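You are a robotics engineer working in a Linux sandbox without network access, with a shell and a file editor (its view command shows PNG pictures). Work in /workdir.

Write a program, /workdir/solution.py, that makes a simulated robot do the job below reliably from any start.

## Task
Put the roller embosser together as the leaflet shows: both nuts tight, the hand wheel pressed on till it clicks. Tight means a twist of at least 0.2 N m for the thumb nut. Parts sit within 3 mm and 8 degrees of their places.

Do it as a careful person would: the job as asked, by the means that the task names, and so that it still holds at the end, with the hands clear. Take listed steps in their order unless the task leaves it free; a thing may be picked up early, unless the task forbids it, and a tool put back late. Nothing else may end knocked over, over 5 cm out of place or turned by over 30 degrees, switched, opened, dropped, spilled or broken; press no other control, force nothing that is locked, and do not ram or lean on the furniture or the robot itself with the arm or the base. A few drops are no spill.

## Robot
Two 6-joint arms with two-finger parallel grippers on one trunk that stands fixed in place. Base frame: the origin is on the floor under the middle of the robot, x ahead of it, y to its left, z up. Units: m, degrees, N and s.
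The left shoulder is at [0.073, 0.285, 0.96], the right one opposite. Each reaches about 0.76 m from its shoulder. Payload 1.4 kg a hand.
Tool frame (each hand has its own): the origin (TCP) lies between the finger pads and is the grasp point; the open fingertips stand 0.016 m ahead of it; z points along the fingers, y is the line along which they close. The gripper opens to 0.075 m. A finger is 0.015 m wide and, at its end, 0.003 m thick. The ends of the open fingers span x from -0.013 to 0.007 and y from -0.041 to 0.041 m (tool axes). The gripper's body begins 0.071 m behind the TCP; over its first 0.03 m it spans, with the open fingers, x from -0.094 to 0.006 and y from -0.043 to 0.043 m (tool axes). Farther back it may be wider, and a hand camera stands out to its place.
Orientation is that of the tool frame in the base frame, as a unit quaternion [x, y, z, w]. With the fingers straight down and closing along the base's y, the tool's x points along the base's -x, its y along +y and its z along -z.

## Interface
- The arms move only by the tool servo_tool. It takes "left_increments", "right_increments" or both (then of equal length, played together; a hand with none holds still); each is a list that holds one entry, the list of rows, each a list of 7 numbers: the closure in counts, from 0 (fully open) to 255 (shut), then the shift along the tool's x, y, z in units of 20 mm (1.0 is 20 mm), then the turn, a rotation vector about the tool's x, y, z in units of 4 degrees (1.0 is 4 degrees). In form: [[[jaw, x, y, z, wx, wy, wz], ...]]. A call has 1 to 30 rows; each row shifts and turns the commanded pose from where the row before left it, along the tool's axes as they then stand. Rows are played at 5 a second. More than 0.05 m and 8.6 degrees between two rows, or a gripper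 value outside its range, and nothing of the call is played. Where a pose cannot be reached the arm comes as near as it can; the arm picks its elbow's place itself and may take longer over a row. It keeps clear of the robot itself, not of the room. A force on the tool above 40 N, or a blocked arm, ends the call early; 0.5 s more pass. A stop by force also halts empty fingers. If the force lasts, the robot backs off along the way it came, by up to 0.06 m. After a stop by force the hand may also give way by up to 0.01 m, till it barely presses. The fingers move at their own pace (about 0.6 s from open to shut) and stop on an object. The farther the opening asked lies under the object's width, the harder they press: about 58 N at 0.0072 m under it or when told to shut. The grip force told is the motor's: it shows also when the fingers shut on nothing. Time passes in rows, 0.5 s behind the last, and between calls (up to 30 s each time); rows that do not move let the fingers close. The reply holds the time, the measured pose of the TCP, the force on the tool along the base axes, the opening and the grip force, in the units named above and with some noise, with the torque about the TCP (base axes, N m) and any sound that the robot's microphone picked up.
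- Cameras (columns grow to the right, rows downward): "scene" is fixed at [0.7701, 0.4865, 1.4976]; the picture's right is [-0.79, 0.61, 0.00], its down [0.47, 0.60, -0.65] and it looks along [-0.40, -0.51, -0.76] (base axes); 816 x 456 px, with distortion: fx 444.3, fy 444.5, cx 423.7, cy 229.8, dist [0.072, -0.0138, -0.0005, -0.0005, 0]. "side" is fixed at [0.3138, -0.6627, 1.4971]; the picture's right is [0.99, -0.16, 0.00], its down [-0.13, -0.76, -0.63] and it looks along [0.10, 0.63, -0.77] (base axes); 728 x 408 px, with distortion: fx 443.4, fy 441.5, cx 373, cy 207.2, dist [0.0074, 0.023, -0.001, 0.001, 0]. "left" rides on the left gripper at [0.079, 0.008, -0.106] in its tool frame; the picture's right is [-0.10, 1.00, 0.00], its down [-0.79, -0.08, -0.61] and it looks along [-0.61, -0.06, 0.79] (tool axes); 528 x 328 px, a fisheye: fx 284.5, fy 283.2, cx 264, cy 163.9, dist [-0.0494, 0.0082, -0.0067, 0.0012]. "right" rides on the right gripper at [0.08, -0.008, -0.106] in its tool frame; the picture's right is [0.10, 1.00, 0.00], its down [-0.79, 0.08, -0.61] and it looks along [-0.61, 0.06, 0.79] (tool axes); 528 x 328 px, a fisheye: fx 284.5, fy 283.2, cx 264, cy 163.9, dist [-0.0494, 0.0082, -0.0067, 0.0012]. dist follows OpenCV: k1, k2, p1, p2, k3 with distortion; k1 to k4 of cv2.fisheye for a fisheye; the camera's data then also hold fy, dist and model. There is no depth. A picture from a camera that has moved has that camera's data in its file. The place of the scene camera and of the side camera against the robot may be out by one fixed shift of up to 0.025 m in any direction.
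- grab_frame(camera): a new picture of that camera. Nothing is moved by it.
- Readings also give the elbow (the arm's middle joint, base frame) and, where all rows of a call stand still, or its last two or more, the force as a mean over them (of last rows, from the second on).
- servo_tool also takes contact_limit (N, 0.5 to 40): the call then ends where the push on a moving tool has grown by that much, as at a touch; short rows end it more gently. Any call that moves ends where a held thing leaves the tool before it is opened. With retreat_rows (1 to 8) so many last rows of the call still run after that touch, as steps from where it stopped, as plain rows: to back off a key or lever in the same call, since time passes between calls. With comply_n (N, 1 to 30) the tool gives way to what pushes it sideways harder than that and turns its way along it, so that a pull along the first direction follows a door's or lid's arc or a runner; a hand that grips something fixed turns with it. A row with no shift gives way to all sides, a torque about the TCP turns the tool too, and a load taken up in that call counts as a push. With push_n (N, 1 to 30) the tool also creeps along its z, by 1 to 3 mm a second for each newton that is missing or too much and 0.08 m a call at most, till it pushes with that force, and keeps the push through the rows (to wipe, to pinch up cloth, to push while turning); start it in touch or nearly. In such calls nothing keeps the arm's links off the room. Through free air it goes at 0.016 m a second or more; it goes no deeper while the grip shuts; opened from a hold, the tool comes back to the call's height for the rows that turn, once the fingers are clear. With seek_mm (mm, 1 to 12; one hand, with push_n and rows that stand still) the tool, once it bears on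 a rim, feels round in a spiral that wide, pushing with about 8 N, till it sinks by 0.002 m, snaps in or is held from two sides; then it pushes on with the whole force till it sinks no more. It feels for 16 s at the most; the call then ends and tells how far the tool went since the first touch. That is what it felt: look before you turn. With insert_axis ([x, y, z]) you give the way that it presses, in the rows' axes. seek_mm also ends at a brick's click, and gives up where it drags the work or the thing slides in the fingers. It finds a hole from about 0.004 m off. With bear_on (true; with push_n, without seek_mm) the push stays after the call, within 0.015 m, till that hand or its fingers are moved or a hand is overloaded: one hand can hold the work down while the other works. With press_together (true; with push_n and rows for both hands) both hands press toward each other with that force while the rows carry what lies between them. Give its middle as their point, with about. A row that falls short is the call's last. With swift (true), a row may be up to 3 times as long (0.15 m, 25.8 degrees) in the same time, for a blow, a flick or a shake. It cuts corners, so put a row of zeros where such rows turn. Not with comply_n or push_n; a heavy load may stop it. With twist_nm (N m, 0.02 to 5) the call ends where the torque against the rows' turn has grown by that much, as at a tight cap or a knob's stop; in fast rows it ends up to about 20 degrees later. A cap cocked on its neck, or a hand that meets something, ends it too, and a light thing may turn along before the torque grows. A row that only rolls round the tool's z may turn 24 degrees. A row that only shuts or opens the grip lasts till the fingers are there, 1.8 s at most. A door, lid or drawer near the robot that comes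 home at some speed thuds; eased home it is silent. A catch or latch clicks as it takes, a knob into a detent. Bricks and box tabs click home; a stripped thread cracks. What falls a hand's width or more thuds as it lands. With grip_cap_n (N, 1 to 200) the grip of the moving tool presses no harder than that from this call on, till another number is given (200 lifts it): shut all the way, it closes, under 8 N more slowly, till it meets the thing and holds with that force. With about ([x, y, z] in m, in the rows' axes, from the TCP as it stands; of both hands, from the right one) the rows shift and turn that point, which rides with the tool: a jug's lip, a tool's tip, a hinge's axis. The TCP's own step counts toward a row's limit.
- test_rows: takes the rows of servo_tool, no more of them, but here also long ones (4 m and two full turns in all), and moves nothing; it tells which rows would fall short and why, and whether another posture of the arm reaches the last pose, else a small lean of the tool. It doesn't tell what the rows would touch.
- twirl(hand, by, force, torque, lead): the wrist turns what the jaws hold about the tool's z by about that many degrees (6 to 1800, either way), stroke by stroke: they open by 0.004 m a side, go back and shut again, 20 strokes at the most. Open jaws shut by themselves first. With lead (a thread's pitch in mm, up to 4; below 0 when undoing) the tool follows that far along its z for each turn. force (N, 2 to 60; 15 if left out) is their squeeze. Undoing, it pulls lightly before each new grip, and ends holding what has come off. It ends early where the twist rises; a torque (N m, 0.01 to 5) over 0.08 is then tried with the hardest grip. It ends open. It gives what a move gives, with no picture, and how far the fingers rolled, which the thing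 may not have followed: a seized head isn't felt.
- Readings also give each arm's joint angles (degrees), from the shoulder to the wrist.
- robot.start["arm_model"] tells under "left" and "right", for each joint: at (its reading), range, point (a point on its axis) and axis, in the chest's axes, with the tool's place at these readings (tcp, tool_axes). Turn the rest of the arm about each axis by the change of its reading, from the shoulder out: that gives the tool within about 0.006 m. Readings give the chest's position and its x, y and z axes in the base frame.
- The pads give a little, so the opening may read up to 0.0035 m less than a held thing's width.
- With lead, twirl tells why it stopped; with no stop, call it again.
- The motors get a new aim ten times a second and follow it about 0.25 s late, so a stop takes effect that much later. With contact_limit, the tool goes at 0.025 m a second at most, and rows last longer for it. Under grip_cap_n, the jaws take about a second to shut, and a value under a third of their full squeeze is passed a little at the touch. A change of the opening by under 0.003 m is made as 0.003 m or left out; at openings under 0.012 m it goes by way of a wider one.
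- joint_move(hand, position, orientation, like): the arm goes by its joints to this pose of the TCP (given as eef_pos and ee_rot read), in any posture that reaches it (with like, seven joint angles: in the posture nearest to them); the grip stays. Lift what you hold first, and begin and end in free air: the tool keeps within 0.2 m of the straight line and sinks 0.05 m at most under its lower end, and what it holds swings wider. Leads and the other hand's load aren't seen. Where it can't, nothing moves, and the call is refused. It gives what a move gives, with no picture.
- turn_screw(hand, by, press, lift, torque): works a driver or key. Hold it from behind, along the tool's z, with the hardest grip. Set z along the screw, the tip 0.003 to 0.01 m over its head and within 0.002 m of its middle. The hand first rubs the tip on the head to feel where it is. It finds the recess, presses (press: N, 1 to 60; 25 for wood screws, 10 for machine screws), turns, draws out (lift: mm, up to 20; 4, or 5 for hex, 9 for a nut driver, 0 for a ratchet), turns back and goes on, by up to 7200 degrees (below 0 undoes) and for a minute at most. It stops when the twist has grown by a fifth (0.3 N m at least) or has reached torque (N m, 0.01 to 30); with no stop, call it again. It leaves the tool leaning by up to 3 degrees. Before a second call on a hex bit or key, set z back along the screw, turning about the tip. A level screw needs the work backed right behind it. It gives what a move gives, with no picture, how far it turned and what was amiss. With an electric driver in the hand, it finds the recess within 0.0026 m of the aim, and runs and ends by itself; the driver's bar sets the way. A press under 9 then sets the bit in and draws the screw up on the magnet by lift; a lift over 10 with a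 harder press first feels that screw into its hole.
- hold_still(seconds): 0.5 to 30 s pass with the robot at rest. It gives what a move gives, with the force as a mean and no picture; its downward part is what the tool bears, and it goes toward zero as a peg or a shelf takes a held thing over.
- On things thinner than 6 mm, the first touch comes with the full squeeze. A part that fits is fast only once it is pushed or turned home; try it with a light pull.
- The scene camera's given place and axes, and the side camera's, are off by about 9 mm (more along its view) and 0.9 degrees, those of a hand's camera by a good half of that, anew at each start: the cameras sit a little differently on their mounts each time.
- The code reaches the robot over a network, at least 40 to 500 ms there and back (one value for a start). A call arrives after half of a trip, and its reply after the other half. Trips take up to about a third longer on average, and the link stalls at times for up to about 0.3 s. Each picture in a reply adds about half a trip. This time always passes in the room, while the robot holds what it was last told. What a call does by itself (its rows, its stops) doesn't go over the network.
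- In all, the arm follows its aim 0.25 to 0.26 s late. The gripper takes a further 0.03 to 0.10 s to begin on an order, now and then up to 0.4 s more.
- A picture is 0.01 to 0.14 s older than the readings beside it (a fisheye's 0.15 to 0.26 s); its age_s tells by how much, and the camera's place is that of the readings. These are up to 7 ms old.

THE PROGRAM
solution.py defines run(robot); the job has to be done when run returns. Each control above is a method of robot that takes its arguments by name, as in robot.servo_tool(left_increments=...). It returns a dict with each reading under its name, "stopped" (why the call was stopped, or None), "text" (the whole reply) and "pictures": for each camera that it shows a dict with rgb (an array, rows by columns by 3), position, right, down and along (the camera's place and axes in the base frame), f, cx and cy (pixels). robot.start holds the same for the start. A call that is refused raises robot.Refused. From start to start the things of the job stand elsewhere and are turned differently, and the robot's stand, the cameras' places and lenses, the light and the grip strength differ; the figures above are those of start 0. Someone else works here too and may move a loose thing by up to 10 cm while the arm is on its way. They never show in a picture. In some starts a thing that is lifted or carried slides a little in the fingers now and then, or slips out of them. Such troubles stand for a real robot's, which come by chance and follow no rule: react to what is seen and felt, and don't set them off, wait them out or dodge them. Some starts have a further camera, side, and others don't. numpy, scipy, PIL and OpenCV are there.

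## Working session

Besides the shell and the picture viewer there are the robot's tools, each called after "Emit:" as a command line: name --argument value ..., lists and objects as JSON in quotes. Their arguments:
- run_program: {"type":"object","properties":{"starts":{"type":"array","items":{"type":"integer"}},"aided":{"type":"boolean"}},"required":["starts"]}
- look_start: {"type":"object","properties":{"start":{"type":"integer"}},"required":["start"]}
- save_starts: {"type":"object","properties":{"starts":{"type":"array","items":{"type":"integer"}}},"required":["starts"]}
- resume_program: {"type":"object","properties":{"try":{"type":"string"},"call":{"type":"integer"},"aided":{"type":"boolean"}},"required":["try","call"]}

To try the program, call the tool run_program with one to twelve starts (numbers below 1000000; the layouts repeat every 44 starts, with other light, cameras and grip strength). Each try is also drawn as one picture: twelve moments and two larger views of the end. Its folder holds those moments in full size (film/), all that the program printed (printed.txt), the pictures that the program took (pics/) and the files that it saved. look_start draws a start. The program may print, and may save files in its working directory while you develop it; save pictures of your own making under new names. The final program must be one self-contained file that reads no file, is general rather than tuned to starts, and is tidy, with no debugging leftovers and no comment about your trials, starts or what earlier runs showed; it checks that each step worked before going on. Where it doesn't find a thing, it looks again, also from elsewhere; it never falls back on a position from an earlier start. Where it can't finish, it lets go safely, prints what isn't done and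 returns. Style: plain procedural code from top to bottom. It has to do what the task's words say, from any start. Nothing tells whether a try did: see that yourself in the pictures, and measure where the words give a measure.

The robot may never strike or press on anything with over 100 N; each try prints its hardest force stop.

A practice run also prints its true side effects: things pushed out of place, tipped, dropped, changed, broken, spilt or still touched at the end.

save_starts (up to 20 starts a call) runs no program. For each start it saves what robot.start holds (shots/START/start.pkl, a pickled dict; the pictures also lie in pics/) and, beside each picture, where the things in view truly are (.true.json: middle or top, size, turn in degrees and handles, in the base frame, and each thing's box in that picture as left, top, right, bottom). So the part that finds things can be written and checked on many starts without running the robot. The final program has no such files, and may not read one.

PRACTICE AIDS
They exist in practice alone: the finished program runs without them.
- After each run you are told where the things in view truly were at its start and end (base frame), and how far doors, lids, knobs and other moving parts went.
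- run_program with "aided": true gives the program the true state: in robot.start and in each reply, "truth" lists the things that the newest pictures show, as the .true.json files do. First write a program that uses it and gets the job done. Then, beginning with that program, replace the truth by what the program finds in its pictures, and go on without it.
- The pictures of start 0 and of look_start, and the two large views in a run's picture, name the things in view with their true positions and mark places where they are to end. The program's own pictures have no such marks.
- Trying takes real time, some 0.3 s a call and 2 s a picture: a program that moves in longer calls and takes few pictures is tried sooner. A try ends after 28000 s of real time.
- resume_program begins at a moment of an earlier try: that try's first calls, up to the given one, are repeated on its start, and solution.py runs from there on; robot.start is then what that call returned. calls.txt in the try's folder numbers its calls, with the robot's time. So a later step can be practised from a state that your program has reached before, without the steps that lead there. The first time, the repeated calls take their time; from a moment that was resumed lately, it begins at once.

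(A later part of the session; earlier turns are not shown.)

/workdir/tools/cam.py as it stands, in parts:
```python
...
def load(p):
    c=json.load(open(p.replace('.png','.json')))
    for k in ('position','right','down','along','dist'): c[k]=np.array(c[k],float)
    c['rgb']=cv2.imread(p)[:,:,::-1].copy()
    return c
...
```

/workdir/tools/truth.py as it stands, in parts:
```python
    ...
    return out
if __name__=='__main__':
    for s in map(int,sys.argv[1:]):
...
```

View /workdir/scratch/a.png

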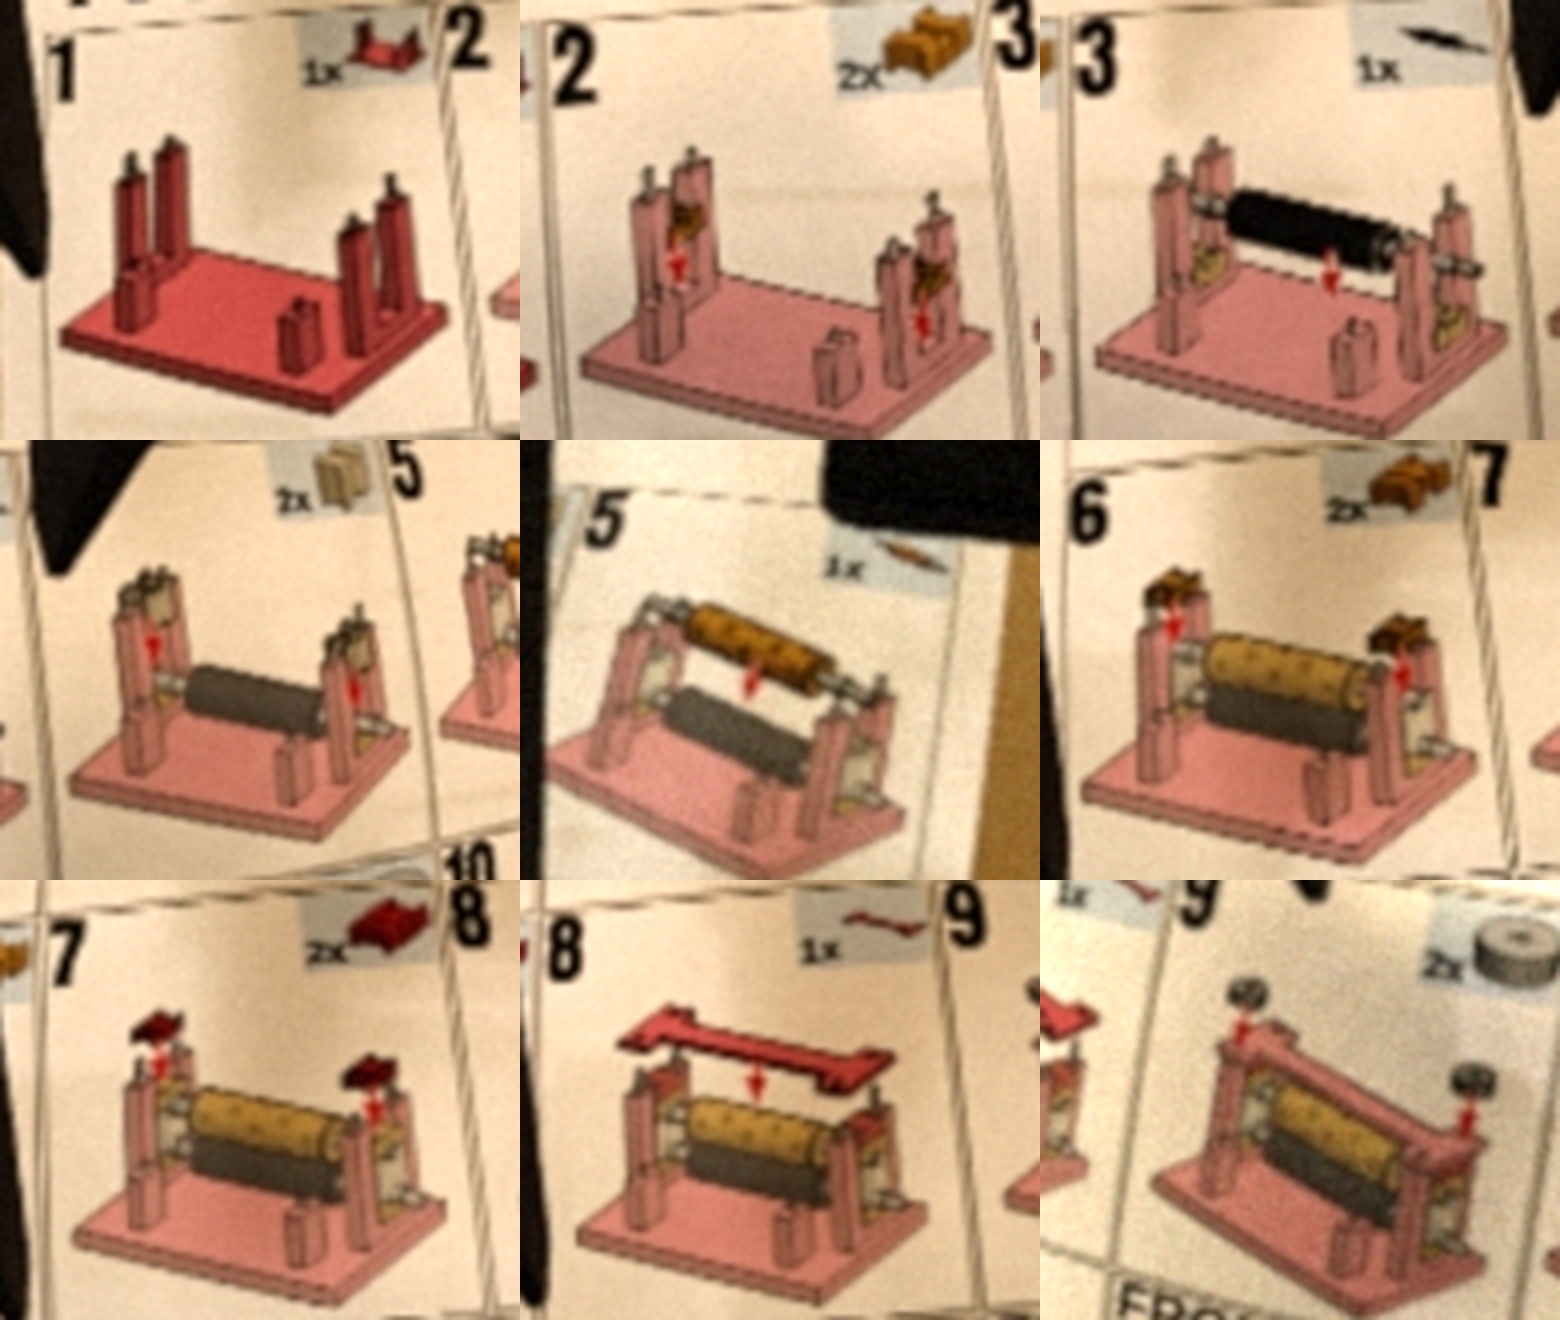

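View /workdir/scratch/b.png

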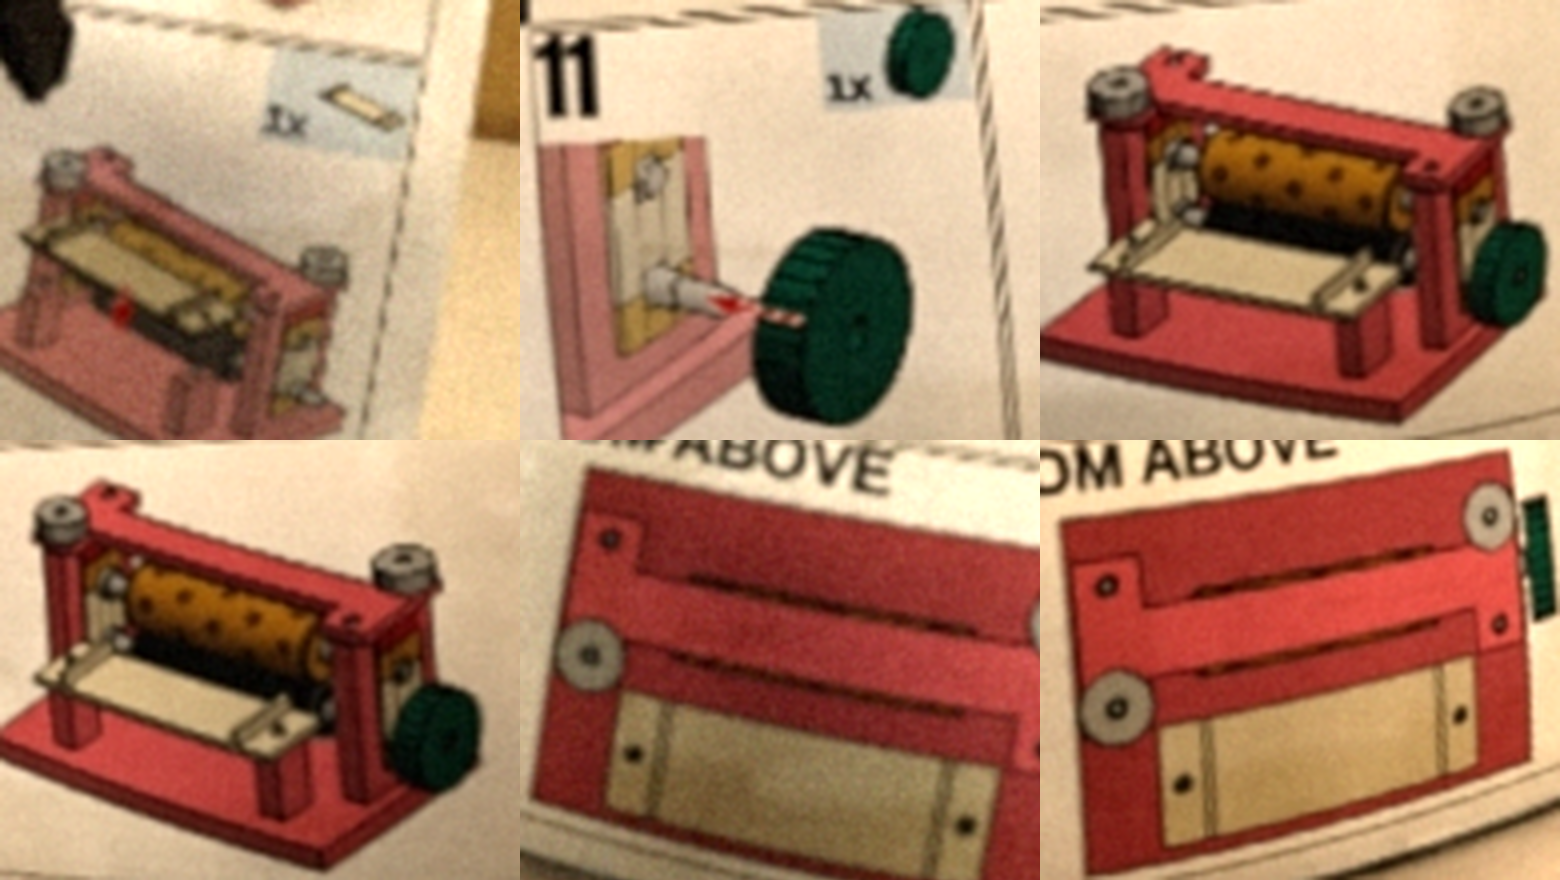

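```bash
cd /workdir; cat > tools/dev.py <<'E'
import numpy as np, json, pickle
from scipy.spatial.transform import Rotation as Rot
DOWN=np.diag([-1.,1,-1])
def pose(r,h): return np.array(r[h+'_eef_pos']), Rot.from_quat(r[h+'_ee_rot']).as_matrix()
def rows_to(p,R,p1,R1,jaw,v=0.03,w=7):
    rv=Rot.from_matrix(R.T@R1).as_rotvec()
    n=int(max(1,np.ceil(np.linalg.norm(p1-p)/v),np.ceil(np.degrees(np.linalg.norm(rv))/w)))
    out=[]
    for i in range(n):
        Ri=R@Rot.from_rotvec(rv*i/n).as_matrix()
        out.append([jaw,*(Ri.T@(p1-p)/n/0.02),*(np.degrees(rv)/n/4)])
    return [[float(x) for x in r] for r in out]
def ori(yaw=0,pitch=0,roll=0): return Rot.from_euler('ZYX',[yaw,pitch,roll],degrees=True).as_matrix()@DOWN
def rv(R): return np.degrees(Rot.from_matrix(R).as_rotvec())
E
cat > solution.py <<'E'
import sys; sys.path.insert(0,'/workdir/tools')
from dev import *
np.set_printoptions(suppress=True,linewidth=200)
def run(robot):
    r=robot.start; h='right'
    def show(tag,ref):
        p,R=pose(r,h); print(tag,((p-ref)*1000).round(1),rv(R@DOWN.T).round(2),r[h+'_wrist_force'],r['stopped'],r['time_s'])
    p,R=pose(r,h); ref=np.array([0.42,-0.2,0.9])
    r=robot.servo_tool(right_increments=[rows_to(p,R,ref,DOWN,0)]); show('go',ref)
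    for i in range(3):
        r=robot.servo_tool(right_increments=[[[0,0,0,0,0,0,0]]]); show('zero',ref)
    r=robot.hold_still(seconds=3); show('hold',ref)
    for ax,name in ((0,'x'),(1,'y'),(2,'z')):
        for sg in (1,-1):
            for i in range(7):
                row=[0]*7; row[1+ax]=sg*0.05
                r=robot.servo_tool(right_increments=[[row]]); show(f'tool {name} {sg}',ref)
    for ax,name in ((0,'wx'),(1,'wy'),(2,'wz')):
        for sg in (1,-1):
            for i in range(4):
                row=[0]*7; row[4+ax]=sg*0.125
                r=robot.servo_tool(right_increments=[[row]]); show(f'tool {name} {sg}',ref)
    for j in (30,60,100,128,160,190,220,240,255,0):
        r=robot.servo_tool(right_increments=[[[j,0,0,0,0,0,0]]]); print(j,r['right_grip_width'],r['right_finger_force'],r['time_s'])
    print(r.keys()); print(robot.test_rows(right_increments=[[[0,0,0,0,0,0,30]]]))
    print(robot.grab_frame(camera='right').keys())
E
```

```text
(no output)
```

Emit:
run_program --starts '[0]' --aided true

```text
start 0: the program ran to its end; ended at 71 s after 83 calls; force stops 0; side effects: none; picture: runs/006_start0/film.png
truly, at the start (base frame, m): embosser frame middle [0.457, -0.013, 0.805], turned -145.0 degrees; half bearing middle [0.38, -0.279, 0.756], turned 3.0 degrees; double bearing middle [0.665, -0.282, 0.76], turned 113.0 degrees; half bearing middle [0.39, -0.342, 0.756], turned -90.0 degrees; spring pad middle [0.359, -0.226, 0.755], turned -160.0 degrees; half bearing middle [0.522, -0.377, 0.756], turned -32.0 degrees; double bearing middle [0.368, -0.414, 0.755], turned -108.0 degrees; half bearing middle [0.456, -0.18, 0.756], turned -90.0 degrees; spring pad middle [0.43, -0.315, 0.755], turned 0.0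 degrees; rubber roller middle [0.404, 0.24, 0.764], turned 0.0 degrees; flower roller middle [0.481, 0.25, 0.764], turned -180.0 degrees; top bridge middle [0.637, 0.224, 0.752], turned 78.0 degrees; feed plate middle [0.6, -0.27, 0.762], turned -90.0 degrees; thumb nut middle [0.472, -0.399, 0.745], turned -137.0 degrees; thumb nut middle [0.53, -0.33, 0.754], turned 90.0 degrees; hand wheel middle [0.526, -0.19, 0.773], turned -180.0 degrees
truly, at the end (base frame, m): embosser frame middle [0.457, -0.013, 0.805], turned -145.0 degrees; half bearing middle [0.38, -0.279, 0.756], turned 3.0 degrees; double bearing middle [0.665, -0.282, 0.76], turned 113.0 degrees; half bearing middle [0.39, -0.342, 0.756], turned -90.0 degrees; spring pad middle [0.359, -0.226, 0.755], turned -160.0 degrees; half bearing middle [0.522, -0.377, 0.756], turned -32.0 degrees; double bearing middle [0.368, -0.414, 0.755], turned -108.0 degrees; half bearing middle [0.456, -0.18, 0.756], turned -90.0 degrees; spring pad middle [0.43, -0.315, 0.755], turned 0.0 degrees; rubber roller middle [0.404, 0.24, 0.764], turned 0.0 degrees; flower roller middle [0.481, 0.25, 0.764], turned -180.0 degrees; top bridge middle [0.637, 0.224, 0.752], turned 78.0 degrees; feed plate middle [0.6, -0.27, 0.762], turned -90.0 degrees; thumb nut middle [0.472, -0.399, 0.745], turned -137.0 degrees; thumb nut middle [0.53, -0.33, 0.754], turned 90.0 degrees; hand wheel middle [0.526, -0.19, 0.773], turned -180.0 degrees
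aches the last pose from here; it does with the tool turned by [29.0, 8.0, 0.0] degrees about the base axes)', 'truth': [{'name': 'embosser frame', 'centre': [0.457, -0.013, 0.805], 'size': [0.188, 0.125, 0.111], 'yaw': -145.0, 'tilt': 0, 'foot_top_z': [0.749, 0.86]}, {'name': 'half bearing', 'centre': [0.38, -0.279, 0.756], 'size': [0.019, 0.032, 0.014], 'yaw': 3.0, 'tilt': 0, 'foot_top_z': [0.749, 0.763]}, {'name': 'double bearing', 'centre': [0.665, -0.282, 0.76], 'size': [0.019, 0.032, 0.03], 'yaw': 113.0, 'tilt': 24, 'foot_top_z': [0.74, 0.781]}, {'name': 'half bearing', 'centre': [0.39, -0.342, 0.756], 'size': [0.019, 0.032, 0.014], 'yaw': -90.0, 'tilt': 180, 'foot_top_z': [0.749, 0.763]}, {'name': 'spring pad', 'centre': [0.359, -0.226, 0.755], 'size': [0.019, 0.032, 0.012], 'yaw': -160.0, 'tilt': 0, 'foot_top_z': [0.749, 0.761]}, {'name': 'half bearing', 'centre': [0.522, -0.377, 0.756], 'size': [0.019, 0.032, 0.014], 'yaw': -32.0, 'tilt': 0, 'foot_top_z': [0.749, 0.763]}, {'name': 'double bearing', 'centre': [0.368, -0.414, 0.755], 'size': [0.019, 0.032, 0.03], 'yaw': -108.0, 'tilt': 0, 'foot_top_z': [0.74, 0.77]}, {'name': 'half bearing', 'centre': [0.456, -0.18, 0.756], 'size': [0.019, 0.032, 0.014], 'yaw': -90.0, 'tilt': 180, 'foot_top_z': [0.749, 0.763]}, {'name': 'spring pad', 'centre': [0.43, -0.315, 0.755], 'size': [0.019, 0.032, 0.012], 'yaw': 0.0, 'tilt': 0, 'foot_top_z': [0.749, 0.761]}, {'name': 'rubber roller', 'centre': [0.404, 0.24, 0.764], 'size': [0.03, 0.03, 0.203], 'yaw': 0.0, 'tilt': 90, 'foot_top_z': [0.748, 0.78]}, {'name': 'flower roller', 'centre': [0.481, 0.25, 0.764], 'size': [0.03, 0.03, 0.184], 'yaw': -180.0, 'tilt': 90, 'foot_top_z': [0.748, 0.78]}, {'name': 'top bridge', 'centre': [0.637, 0.224, 0.752], 'size': [0.184, 0.06, 0.006],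 'yaw': 78.0, 'tilt': 0, 'foot_top_z': [0.749, 0.755]}, {'name': 'feed plate', 'centre': [0.6, -0.27, 0.762], 'size': [0.132, 0.044, 0.011], 'yaw': -90.0, 'tilt': 0, 'foot_top_z': [0.757, 0.768]}, {'name': 'thumb nut', 'centre': [0.472, -0.399, 0.745], 'size': [0.026, 0.026, 0.01], 'yaw': -137.0, 'tilt': 0, 'foot_top_z': [0.74, 0.75]}, {'name': 'thumb nut', 'centre': [0.53, -0.33, 0.754], 'size': [0.026, 0.026, 0.01], 'yaw': 90.0, 'tilt': 0, 'foot_top_z': [0.749, 0.759]}, {'name': 'hand wheel', 'centre': [0.526, -0.19, 0.773], 'size': [0.048, 0.048, 0.014], 'yaw': -180.0, 'tilt': 90, 'foot_top_z': [0.748, 0.798]}], 'pictures': {}}
dict_keys(['stopped', 'text', 'taken', 'truth', 'pictures'])
```

```bash
cd /workdir; cat $(ls -d runs/* | tail -1)/printed.txt
```

```text
go [-3.1 -1.7  1.2] [-0.11  0.46 -0.11] [-6.8, -1.1, -1.3] None 1.8
zero [-3.1 -1.2  1.3] [-0.11  0.34  0.  ] [-1.8, -0.9, 0.2] None 2.6
zero [-3.1 -1.2  1.3] [-0.11  0.34  0.  ] [-1.5, -0.7, -1.0] None 3.4
zero [-3.1 -1.2  1.3] [-0.11  0.34  0.  ] [-2.3, -0.1, -1.1] None 4.2
hold [-3.  -1.2  1.3] [-0.11  0.34  0.  ] [-1.9, -0.2, 0.0] None 7.8
tool x 1 [-3.2 -1.1  1.4] [0.   0.34 0.  ] [-0.9, -0.1, -0.1] None 8.6
tool x 1 [-1.8 -0.4  0.7] [0. 0. 0.] [-2.2, -1.4, -0.5] None 9.4
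tool x 1 [-1.8 -0.2  0.7] [0. 0. 0.] [-1.2, -1.1, 0.8] None 10.2
tool x 1 [-3.4 -0.5 -1. ] [0.   0.23 0.  ] [1.1, -0.5, 0.5] None 10.9
tool x 1 [-4.1 -0.5 -1.4] [0.   0.23 0.  ] [1.5, 0.9, 0.0] None 11.7
tool x 1 [-5.4 -0.9 -0.8] [0.   0.23 0.  ] [5.2, 0.4, 1.5] None 12.6
tool x 1 [-6.4 -1.1 -1.7] [0.   0.23 0.  ] [2.3, 0.4, -0.2] None 13.3
tool x -1 [-6.4 -1.1 -1.7] [0.   0.46 0.  ] [1.7, 0.6, 0.9] None 14.1
tool x -1 [-6.2 -0.6 -1.1] [0.   0.34 0.  ] [-0.9, 0.2, -0.8] None 14.9
tool x -1 [-4.7 -0.6  0.1] [ 0.    0.   -0.11] [-1.0, -1.0, -0.7] None 15.7
tool x -1 [-3.8 -0.6  0.6] [ 0.11 -0.11 -0.11] [-1.2, -0.4, -0.3] None 16.5
tool x -1 [-2.4 -0.9  0.6] [ 0.    0.   -0.23] [-6.2, -1.3, -1.7] None 17.3
tool x -1 [-1.2 -0.2  1.4] [ 0.11 -0.11 -0.11] [-2.8, -0.9, -0.1] None 18.1
tool x -1 [-0.6  0.7  1. ] [ 0.11 -0.23  0.  ] [0.2, -0.2, 0.3] None 18.9
tool y 1 [-0.5  0.2  1. ] [ 0.11 -0.23 -0.11] [-0.9, -0.6, 0.0] None 19.7
tool y 1 [-0.8  1.1  1.3] [ 0.11 -0.23  0.  ] [-1.7, -0.8, -0.6] None 20.5
tool y 1 [-1.   2.1  1.6] [ 0.11 -0.23  0.  ] [-1.2, 0.3, 0.3] None 21.3
tool y 1 [-0.4  3.3  1.5] [ 0.11 -0.23  0.  ] [-0.8, -0.9, 0.1] None 22.1
tool y 1 [0.  3.8 1.4] [ 0.11 -0.23  0.  ] [-5.4, -1.2, -0.6] None 22.9
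tool y 1 [-0.3  4.8  1.7] [ 0.11 -0.23  0.  ] [-2.2, 0.1, -0.5] None 23.7
tool y 1 [-0.3  5.5  1.8] [ 0.11 -0.23  0.  ] [-2.2, 0.0, -0.4] None 24.5
tool y -1 [-0.3  5.4  1.8] [ 0.11 -0.23  0.  ] [-1.7, -1.5, 0.2] None 25.3
tool y -1 [0.1 4.7 1.6] [ 0.11 -0.34 -0.11] [-0.8, 0.4, 0.6] None 26.1
tool y -1 [0.1 4.7 1.6] [ 0.11 -0.23 -0.11] [-1.2, -0.2, 0.7] None 26.9
tool y -1 [-0.9  3.5  0.5] [ 0.    0.   -0.11] [-2.7, -0.9, -0.5] None 27.7
tool y -1 [-0.2  2.4  0.6] [ 0.11 -0.11 -0.11] [0.7, 0.8, 0.5] None 28.5
tool y -1 [-0.2  2.5  0.5] [ 0.11 -0.11 -0.11] [0.2, 1.5, 0.1] None 29.3
tool y -1 [0.2 0.7 0.1] [ 0.   -0.11 -0.11] [-0.3, 0.3, -0.7] None 30.1
tool z 1 [0.2 0.7 0.1] [ 0.   -0.11 -0.11] [0.8, 1.1, -0.1] None 30.8
tool z 1 [ 0.6  0.7 -0.3] [ 0.11 -0.23 -0.11] [0.1, -0.1, 1.4] None 31.6
tool z 1 [ 0.8  0.7 -0.9] [ 0.11 -0.34 -0.11] [-1.1, 0.0, 1.4] None 32.4
tool z 1 [-0.1  0.6 -2.8] [ 0.11 -0.11 -0.11] [-1.1, -0.3, 1.1] None 33.2
tool z 1 [ 0.1  0.6 -3.3] [ 0.11 -0.23 -0.11] [0.2, -0.3, 0.5] None 34.0
tool z 1 [ 0.4  0.6 -3.5] [ 0.11 -0.34 -0.11] [0.6, -0.2, 0.1] None 34.8
tool z 1 [ 1.2  0.8 -5. ] [ 0.11 -0.34 -0.11] [-0.3, 0.1, 1.0] None 35.6
tool z -1 [-0.1  0.5 -5.9] [ 0.   -0.11 -0.11] [-0.9, 0.4, -0.6] None 36.4
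tool z -1 [-0.7  0.9 -5.4] [0.   0.11 0.  ] [-2.3, 0.4, -0.1] None 37.2
tool z -1 [-0.7  0.7 -5.5] [ 0.    0.11 -0.11] [-0.9, 0.1, -0.8] None 38.0
tool z -1 [-1.   0.5 -4.6] [ 0.    0.23 -0.11] [-1.4, 0.0, -0.8] None 38.8
tool z -1 [ 0.1  0.9 -2.7] [ 0.    0.11 -0.11] [0.7, 0.7, -0.3] None 39.6
tool z -1 [-0.5  0.8 -1.9] [0.   0.23 0.  ] [-0.1, 0.3, -0.2] None 40.4
tool z -1 [-0.4  0.3 -2. ] [ 0.    0.23 -0.11] [0.7, -0.3, -0.8] None 41.2
tool wx 1 [-0.6  0.1 -1.9] [-0.34  0.23  0.  ] [-0.7, 0.3, -0.9] None 42.0
tool wx 1 [ 0.  -0.3  0.2] [-0.8   0.11  0.  ] [-0.2, -0.3, -1.0] None 42.8
tool wx 1 [ 0.  -0.4  0.1] [-1.26 -0.11  0.11] [-0.7, -0.8, -0.4] None 43.6
tool wx 1 [ 0.1 -0.7  0.1] [-1.72 -0.23  0.11] [-1.4, -0.4, -0.7] None 44.4
tool wx -1 [ 0.4 -1.  -0.1] [-1.72 -0.23  0.11] [1.1, 0.3, -0.1] None 45.2
tool wx -1 [ 0.  -0.5 -0.7] [-1.15 -0.11  0.  ] [1.7, 0.4, -0.7] None 46.0
tool wx -1 [ 0.  -0.4 -0.7] [-0.57  0.11  0.  ] [0.7, 0.9, -0.3] None 46.8
tool wx -1 [ 0.  -0.4 -0.6] [-0.11  0.23  0.  ] [-0.7, 0.5, 0.0] None 47.6
tool wy 1 [ 0.  -0.4 -0.5] [-0.23  0.23  0.  ] [-0.2, 0.4, -0.5] None 48.4
tool wy 1 [-0.4 -0.6  1.3] [-0.23  1.03 -0.11] [-3.1, -1.8, 0.4] None 49.1
tool wy 1 [0.5 0.5 1.5] [0.   1.03 0.  ] [4.4, 2.0, 0.9] None 50.0
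tool wy 1 [-0.5  0.5  1.3] [-0.23  1.6   0.  ] [3.3, 0.6, 1.4] None 50.7
tool wy -1 [-0.1  0.1  1. ] [-0.23  1.6   0.  ] [0.1, 0.3, 0.3] None 51.5
tool wy -1 [-0.1 -0.8 -1.8] [-0.23  1.15 -0.11] [6.0, 2.6, 0.3] None 52.3
tool wy -1 [-0.3 -0.3 -1.4] [-0.11  0.92  0.  ] [1.7, 0.7, 0.3] None 53.1
tool wy -1 [-0.2 -0.3 -2. ] [0.   0.57 0.  ] [1.5, 0.9, 0.7] None 53.9
tool wz 1 [-0.8  0.2 -1.5] [ 0.11  0.23 -0.46] [1.2, 0.2, 0.3] None 54.7
tool wz 1 [-0.6 -0.1 -1.7] [-0.11  0.23 -0.69] [0.8, 0.1, 0.4] None 55.5
tool wz 1 [-1.3 -0.5 -1.3] [-0.23  0.46 -1.15] [-5.1, -0.9, -0.3] None 56.3
tool wz 1 [-0.6 -0.2 -1. ] [-0.11  0.   -1.83] [5.6, 1.1, 0.0] None 57.1
tool wz -1 [-0.7 -0.1 -0.6] [-0.11  0.11 -1.6 ] [0.0, -0.2, -0.2] None 57.9
tool wz -1 [-0.6 -0.3 -0.5] [-0.11  0.11 -1.15] [-1.2, -0.4, -0.2] None 58.7
tool wz -1 [-0.5 -0.6 -0.5] [-0.11  0.11 -0.8 ] [-2.3, -0.6, -0.2] None 59.5
tool wz -1 [-0.2 -0.9  0.3] [-0.11  0.11 -0.11] [-0.5, -0.3, -0.5] None 60.3
30 0.066 0.0 61.3
60 0.057 0.1 62.5
100 0.046 0.0 63.5
128 0.037 0.1 64.5
160 0.0281 0.0 65.5
190 0.019 0.0 66.5
220 0.01 0.0 67.5
240 0.004 0.1 68.4
255 0.0 44.4 69.7
0 0.075 0.0 71.1
dict_keys(['stopped', 'text', 'time_s', 'left_eef_pos', 'left_ee_rot', 'left_wrist_force', 'left_mean force', 'left_wrist_torque', 'left_grip_width', 'left_finger_force', 'left_joint angles', 'left_elbow', 'right_eef_pos', 'right_ee_rot', 'right_wrist_force', 'right_mean force', 'right_wrist_torque', 'right_grip_width', 'right_finger_force', 'right_joint angles', 'right_elbow', "right joints allow a turn about the tool's z of", 'chest position', 'chest axes', 'truth', 'pictures'])
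{'stopped': None, 'text': 'right hand would fall short: row 1 (row 1: joint 6 at its end (1 is at the shoulder); short by 0.001 m and 12.0 degrees; no clear posture reaches the last pose from here; it does with the tool turned by [29.0, 8.0, 0.0] degrees about the base axes)', 'right hand would fall short': 'row 1 (row 1: joint 6 at its end (1 is at the shoulder); short by 0.001 m and 12.0 degrees; no clear posture reaches the last pose from here; it does with the tool turned by [29.0, 8.0, 0.0] degrees about the base axes)', 'truth': [{'name': 'embosser frame', 'centre': [0.457, -0.013, 0.805], 'size': [0.188, 0.125, 0.111], 'yaw': -145.0, 'tilt': 0, 'foot_top_z': [0.749, 0.86]}, {'name': 'half bearing', 'centre': [0.38, -0.279, 0.756], 'size': [0.019, 0.032, 0.014], 'yaw': 3.0, 'tilt': 0, 'foot_top_z': [0.749, 0.763]}, {'name': 'double bearing', 'centre': [0.665, -0.282, 0.76], 'size': [0.019, 0.032, 0.03], 'yaw': 113.0, 'tilt': 24, 'foot_top_z': [0.74, 0.781]}, {'name': 'half bearing', 'centre': [0.39, -0.342, 0.756], 'size': [0.019, 0.032, 0.014], 'yaw': -90.0, 'tilt': 180, 'foot_top_z': [0.749, 0.763]}, {'name': 'spring pad', 'centre': [0.359, -0.226, 0.755], 'size': [0.019, 0.032, 0.012], 'yaw': -160.0, 'tilt': 0, 'foot_top_z': [0.749, 0.761]}, {'name': 'half bearing', 'centre': [0.522, -0.377, 0.756], 'size': [0.019, 0.032, 0.014], 'yaw': -32.0, 'tilt': 0, 'foot_top_z': [0.749, 0.763]}, {'name': 'double bearing', 'centre': [0.368, -0.414, 0.755], 'size': [0.019, 0.032, 0.03], 'yaw': -108.0, 'tilt': 0, 'foot_top_z': [0.74, 0.77]}, {'name': 'half bearing', 'centre': [0.456, -0.18, 0.756], 'size': [0.019, 0.032, 0.014], 'yaw': -90.0, 'tilt': 180, 'foot_top_z': [0.749, 0.763]}, {'name': 'spring pad', 'centre': [0.43, -0.315, 0.755], 'size': [0.019, 0.032, 0.012], 'yaw':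 0.0, 'tilt': 0, 'foot_top_z': [0.749, 0.761]}, {'name': 'rubber roller', 'centre': [0.404, 0.24, 0.764], 'size': [0.03, 0.03, 0.203], 'yaw': 0.0, 'tilt': 90, 'foot_top_z': [0.748, 0.78]}, {'name': 'flower roller', 'centre': [0.481, 0.25, 0.764], 'size': [0.03, 0.03, 0.184], 'yaw': -180.0, 'tilt': 90, 'foot_top_z': [0.748, 0.78]}, {'name': 'top bridge', 'centre': [0.637, 0.224, 0.752], 'size': [0.184, 0.06, 0.006], 'yaw': 78.0, 'tilt': 0, 'foot_top_z': [0.749, 0.755]}, {'name': 'feed plate', 'centre': [0.6, -0.27, 0.762], 'size': [0.132, 0.044, 0.011], 'yaw': -90.0, 'tilt': 0, 'foot_top_z': [0.757, 0.768]}, {'name': 'thumb nut', 'centre': [0.472, -0.399, 0.745], 'size': [0.026, 0.026, 0.01], 'yaw': -137.0, 'tilt': 0, 'foot_top_z': [0.74, 0.75]}, {'name': 'thumb nut', 'centre': [0.53, -0.33, 0.754], 'size': [0.026, 0.026, 0.01], 'yaw': 90.0, 'tilt': 0, 'foot_top_z': [0.749, 0.759]}, {'name': 'hand wheel', 'centre': [0.526, -0.19, 0.773], 'size': [0.048, 0.048, 0.014], 'yaw': -180.0, 'tilt': 90, 'foot_top_z': [0.748, 0.798]}], 'pictures': {}}
dict_keys(['stopped', 'text', 'taken', 'truth', 'pictures'])
```

```bash
cd /workdir; cat >> tools/dev.py <<'E'
class Dev:
    def __init__(s,robot):
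        s.robot=robot; s.r=robot.start; s.cmd={h:pose(s.r,h) for h in('left','right')}; s.jaw={'left':0,'right':0}; s.shots=[]
    def go(s,h,p,R,jaw=None,v=0.03,w=7,**kw):
        if jaw is not None: s.jaw[h]=jaw
        p=np.array(p,float)
        rows=rows_to(*s.cmd[h],p,R,s.jaw[h],v,w)
        while rows:
            s.r=s.robot.servo_tool(**{h+'_increments':[rows[:30]]},**kw); rows=rows[30:]
            bad=s.r['stopped'] or 'out of reach' in s.r['text']
            if bad:
                print('STOP',h,p,s.r['stopped'],[l for l in s.r['text'].split('\n') if 'reach' in l]); s.cmd[h]=pose(s.r,h); return False
        s.cmd[h]=(p,R); return True
    def shot(s,h,tag=''):
        s.r=s.robot.hold_still(seconds=0.5)
        g=s.robot.grab_frame(camera=h)
        c=g['pictures'][h]
        s.shots.append(dict(tag=tag,hand=h,cam=c,r={k:v for k,v in s.r.items() if k!='pictures'},truth=g.get('truth')))
        pickle.dump(s.shots,open('shots.pkl','wb'))
        return c
    def truth(s,name): return [t for t in s.r['truth'] if t['name']==name]
E
cat > solution.py <<'E'
import sys; sys.path.insert(0,'/workdir/tools')
from dev import *
np.set_printoptions(suppress=True,linewidth=200)
def run(robot):
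    d=Dev(robot)
    d.go('left',[0.3,0.35,1.0],DOWN)
    F=np.array([0.457,-0.013,0.79])
    def view(h,tgt,dist,yaw,pitch,tag,off=20,minz=0.79):
        R=ori(yaw,pitch)
        dirn=R@np.array([-np.sin(np.radians(off)),0,np.cos(np.radians(off))])
        p=np.array(tgt)-dist*dirn-R@np.array([0.08,0,-0.106])
        if p[2]<minz: p=p+(-dirn)*(minz-p[2])/-dirn[2]
        d.go(h,p,R); d.shot(h,tag)
    h='right'
    for yaw,pitch in ((0,0),(35,0),(35,-20),(80,0),(125,0),(125,-20),(60,-25),(0,-25),(-55,0),(-55,-15)):
        view(h,F,0.25,yaw,pitch,'frame',minz=0.91)
    for s in (1,-1):
        P=F+s*0.08*np.array([np.cos(np.radians(35)),np.sin(np.radians(35)),0])+[0,0,0.04]
        for yaw,pitch in ((35,0),(125,0),(-55,0),(80,-15)):
            view(h,P,0.15,yaw,pitch,'posts',minz=0.89)
    d.go(h,[0.4,-0.25,0.95],DOWN)
    for tgt,tag in (([0.385,-0.285,0.756],'half'),([0.38,-0.38,0.756],'double'),([0.5,-0.36,0.75],'nut'),([0.49,-0.19,0.76],'wheel'),([0.6,-0.27,0.76],'feed')):
        for yaw,pitch in ((0,0),(45,-15),(-45,-15),(80,0),(-80,-10)):
            view(h,tgt,0.14,yaw,pitch,tag,off=25,minz=0.82 if tag in('wheel','feed') else 0.795)
        d.go(h,d.cmd[h][0]+[0,0,0.05],DOWN)
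    d.go(h,[0.3,-0.3,1.0],DOWN)
    h='left'
    for tgt,tag in (([0.44,0.17,0.764],'rollR'),([0.44,0.32,0.764],'rollL'),([0.6,0.224,0.755],'bridge')):
        for yaw,pitch in ((0,0),(45,-10),(-45,-10),(80,0)):
            view(h,tgt,0.16,yaw,pitch,tag,off=20,minz=0.82 if tag!='rollR' else 0.85)
        d.go(h,d.cmd[h][0]+[0,0,0.05],DOWN)
    d.go(h,[0.35,0.3,0.95],ori(0,-20))
    for j in (0,100,190,255):
        d.go(h,*d.cmd[h],jaw=j); d.shot(h,'jaw')
E
```

```text
(no output)
```

Emit:
run_program --starts '[0]' --aided true

```text
start 0: the program ran to its end; ended at 245 s after 189 calls; force stops 0; side effects: none; picture: runs/007_start0/film.png
truly, at the start (base frame, m): embosser frame middle [0.457, -0.013, 0.805], turned -145.0 degrees; half bearing middle [0.38, -0.279, 0.756], turned 3.0 degrees; double bearing middle [0.665, -0.282, 0.76], turned 113.0 degrees; half bearing middle [0.39, -0.342, 0.756], turned -90.0 degrees; spring pad middle [0.359, -0.226, 0.755], turned -160.0 degrees; half bearing middle [0.522, -0.377, 0.756], turned -32.0 degrees; double bearing middle [0.368, -0.414, 0.755], turned -108.0 degrees; half bearing middle [0.456, -0.18, 0.756], turned -90.0 degrees; spring pad middle [0.43, -0.315, 0.755], turned 0.0 degrees; rubber roller middle [0.404, 0.24, 0.764], turned 0.0 degrees; flower roller middle [0.481, 0.25, 0.764], turned -180.0 degrees; top bridge middle [0.637, 0.224, 0.752], turned 78.0 degrees; feed plate middle [0.6, -0.27, 0.762], turned -90.0 degrees; thumb nut middle [0.472, -0.399, 0.745], turned -137.0 degrees; thumb nut middle [0.53, -0.33, 0.754], turned 90.0 degrees; hand wheel middle [0.526, -0.19, 0.773], turned -180.0 degrees
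truly, at the end (base frame, m): embosser frame middle [0.457, -0.013, 0.805], turned -145.0 degrees; half bearing middle [0.38, -0.279, 0.756], turned 3.0 degrees; double bearing middle [0.665, -0.282, 0.76], turned 113.0 degrees; half bearing middle [0.39, -0.342, 0.756], turned -90.0 degrees; spring pad middle [0.359, -0.226, 0.755], turned -160.0 degrees; half bearing middle [0.522, -0.377, 0.756], turned -32.0 degrees; double bearing middle [0.368, -0.414, 0.755], turned -108.0 degrees; half bearing middle [0.456, -0.18, 0.756], turned -90.0 degrees; spring pad middle [0.43, -0.315, 0.755], turned 0.0 degrees; rubber roller middle [0.404, 0.24, 0.764], turned 0.0 degrees; flower roller middle [0.481, 0.25, 0.764], turned -180.0 degrees; top bridge middle [0.637, 0.224, 0.752], turned 78.0 degrees; feed plate middle [0.6, -0.27, 0.762], turned -90.0 degrees; thumb nut middle [0.472, -0.399, 0.745], turned -137.0 degrees; thumb nut middle [0.53, -0.33, 0.754], turned 90.0 degrees; hand wheel middle [0.526, -0.19, 0.773], turned -180.0 degrees
roached as far as the arm can: row 1 (row 1: joint 4 at its end (1 is at the shoulder); short by 0.021 m and 3.0 degrees)']
STOP right [0.52348752 0.03830418 0.89      ] None ['right hand out of reach, approached as far as the arm can: row 4 (row 4: joint 4 at its end (1 is at the shoulder); short by 0.004 m and 3.0 degrees)']
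STOP right [ 0.402699   -0.07492588  0.89      ] None ['right hand out of reach, approached as far as the arm can: row 6 (row 6: joint 6 at its end (1 is at the shoulder); short by 0.002 m and 6.0 degrees)']
STOP right [ 0.60259293 -0.27        0.82      ] None ['right hand out of reach, approached as far as the arm can: row 3 (row 3: joint 4 at its end (1 is at the shoulder); short by 0.018 m and 0.0 degrees)']
STOP right [ 0.60045026 -0.26744646  0.82      ] None ["right hand out of reach, approached as far as the arm can: row 5 (row 5: the arm can't take that pose from this posture; short by 0.002 m and 7.0 degrees)"]
STOP right [ 0.59857811 -0.26193606  0.82      ] None ["right hand out of reach, approached as far as the arm can: row 2 (row 2: the arm can't take that pose from this posture; short by 0.004 m and 7.0 degrees)"]
STOP right [ 0.59   -0.2609  0.861 ] None ["right hand out of reach, approached as far as the arm can: row 1 (row 1: the arm can't take that pose from this posture; short by 0.009 m and 5.0 degrees)"]
STOP right [ 0.3 -0.3  1. ] stopped in row 12 (right hand): the arm was blocked; the commanded pose is now the measured one []
STOP left [0.61776109 0.224      0.82      ] None ['left hand out of reach, approached as far as the arm can: row 5 (row 5: joint 4 at its end (1 is at the shoulder); short by 0.02 m and 0.0 degrees)']
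STOP left [0.60524295 0.22924295 0.82      ] None ['left hand out of reach, approached as far as the arm can: row 2 (row 2: joint 4 at its end (1 is at the shoulder); short by 0.011 m and 6.0 degrees)']
STOP left [0.60524295 0.21875705 0.82      ] None ['left hand out of reach, approached as far as the arm can: row 2 (row 2: joint 4 at its end (1 is at the shoulder); short by 0.01 m and 6.0 degrees)']
STOP left [0.60308418 0.24149126 0.82      ] None ['left hand out of reach, approached as far as the arm can: row 1 (row 1: joint 4 at its end (1 is at the shoulder); short by 0.004 m and 3.0 degrees)']
STOP left [0.5577 0.2623 0.892 ] None ['left hand out of reach, approached as far as the arm can: row 1 (row 1: joint 4 at its end (1 is at the shoulder); short by 0.021 m and 3.0 degrees)']
```

```bash
cd /workdir; D=$(ls -d runs/* | tail -1); cat $D/printed.txt; cat > tools/sheet.py <<'E'
import pickle,sys,cv2,numpy as np
def sheet(ims,out,cols=3,s=1,labels=None):
    ims=[cv2.resize(np.ascontiguousarray(i[:,:,::-1]),None,fx=s,fy=s,interpolation=cv2.INTER_CUBIC) for i in ims]
    H=max(i.shape[0] for i in ims);W=max(i.shape[1] for i in ims)
    ims=[cv2.copyMakeBorder(i,0,H-i.shape[0],0,W-i.shape[1],cv2.BORDER_CONSTANT) for i in ims]
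    if labels:
        for i,l in zip(ims,labels): cv2.putText(i,str(l),(4,16),0,0.55,(0,255,255),1,cv2.LINE_AA)
    while len(ims)%cols: ims.append(np.zeros_like(ims[0]))
    cv2.imwrite(out,np.vstack([np.hstack(ims[i:i+cols]) for i in range(0,len(ims),cols)]))
if __name__=='__main__':
    S=pickle.load(open(sys.argv[1]+'/shots.pkl','rb')); idx=eval(sys.argv[2]); s=float(sys.argv[3]) if len(sys.argv)>3 else 1
    sheet([S[i]['cam']['rgb'] for i in idx],sys.argv[4] if len(sys.argv)>4 else '/workdir/scratch/a.png',max(1,int(3/s)),s,[f"{i} {S[i]['tag']}" for i in idx])
E
python3 tools/sheet.py $D "range(18)"
```

```text
STOP right [ 0.45149496 -0.013       0.91892316] None ['right hand out of reach, approached as far as the arm can: row 10 (row 10: joint 4 at its end (1 is at the shoulder); short by 0.016 m and 0.0 degrees)']
STOP right [ 0.45249054 -0.01615756  0.91892316] None ['right hand out of reach, approached as far as the arm can: row 1 (row 1: joint 4 at its end (1 is at the shoulder); short by 0.005 m and 3.0 degrees)']
STOP right [ 0.45604406 -0.0184214   0.91892316] None ['right hand out of reach, approached as far as the arm can: row 7 (row 7: joint 4 at its end (1 is at the shoulder); short by 0.005 m and 5.0 degrees)']
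STOP right [ 0.46015756 -0.01750946  0.91892316] None ['right hand out of reach, approached as far as the arm can: row 6 (row 6: joint 4 at its end (1 is at the shoulder); short by 0.004 m and 3.0 degrees)']
STOP right [ 0.4856122  -0.05386245  0.91      ] None ['right hand out of reach, approached as far as the arm can: row 4 (row 4: joint 4 at its end (1 is at the shoulder); short by 0.012 m and 6.0 degrees)']
STOP right [0.43481107 0.01868908 0.9131054 ] None ['right hand out of reach, approached as far as the arm can: row 3 (row 3: joint 4 at its end (1 is at the shoulder); short by 0.011 m and 5.0 degrees)']
STOP right [0.53857193 0.04411728 0.89      ] None ['right hand out of reach, approached as far as the arm can: row 1 (row 1: joint 4 at its end (1 is at the shoulder); short by 0.005 m and 4.0 degrees)']
STOP right [0.511301   0.04892588 0.89      ] None ['right hand out of reach, approached as far as the arm can: row 2 (row 2: joint 4 at its end (1 is at the shoulder); short by 0.005 m and 7.0 degrees)']
STOP right [0.53376333 0.01684635 0.89      ] None ['right hand out of reach, approached as far as the arm can: row 1 (row 1: joint 4 at its end (1 is at the shoulder); short by 0.021 m and 3.0 degrees)']
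STOP right [0.52348752 0.03830418 0.89      ] None ['right hand out of reach, approached as far as the arm can: row 4 (row 4: joint 4 at its end (1 is at the shoulder); short by 0.004 m and 3.0 degrees)']
STOP right [ 0.402699   -0.07492588  0.89      ] None ['right hand out of reach, approached as far as the arm can: row 6 (row 6: joint 6 at its end (1 is at the shoulder); short by 0.002 m and 6.0 degrees)']
STOP right [ 0.60259293 -0.27        0.82      ] None ['right hand out of reach, approached as far as the arm can: row 3 (row 3: joint 4 at its end (1 is at the shoulder); short by 0.018 m and 0.0 degrees)']
STOP right [ 0.60045026 -0.26744646  0.82      ] None ["right hand out of reach, approached as far as the arm can: row 5 (row 5: the arm can't take that pose from this posture; short by 0.002 m and 7.0 degrees)"]
STOP right [ 0.59857811 -0.26193606  0.82      ] None ["right hand out of reach, approached as far as the arm can: row 2 (row 2: the arm can't take that pose from this posture; short by 0.004 m and 7.0 degrees)"]
STOP right [ 0.59   -0.2609  0.861 ] None ["right hand out of reach, approached as far as the arm can: row 1 (row 1: the arm can't take that pose from this posture; short by 0.009 m and 5.0 degrees)"]
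STOP right [ 0.3 -0.3  1. ] stopped in row 12 (right hand): the arm was blocked; the commanded pose is now the measured one []
STOP left [0.61776109 0.224      0.82      ] None ['left hand out of reach, approached as far as the arm can: row 5 (row 5: joint 4 at its end (1 is at the shoulder); short by 0.02 m and 0.0 degrees)']
STOP left [0.60524295 0.22924295 0.82      ] None ['left hand out of reach, approached as far as the arm can: row 2 (row 2: joint 4 at its end (1 is at the shoulder); short by 0.011 m and 6.0 degrees)']
STOP left [0.60524295 0.21875705 0.82      ] None ['left hand out of reach, approached as far as the arm can: row 2 (row 2: joint 4 at its end (1 is at the shoulder); short by 0.01 m and 6.0 degrees)']
STOP left [0.60308418 0.24149126 0.82      ] None ['left hand out of reach, approached as far as the arm can: row 1 (row 1: joint 4 at its end (1 is at the shoulder); short by 0.004 m and 3.0 degrees)']
STOP left [0.5577 0.2623 0.892 ] None ['left hand out of reach, approached as far as the arm can: row 1 (row 1: joint 4 at its end (1 is at the shoulder); short by 0.021 m and 3.0 degrees)']
```

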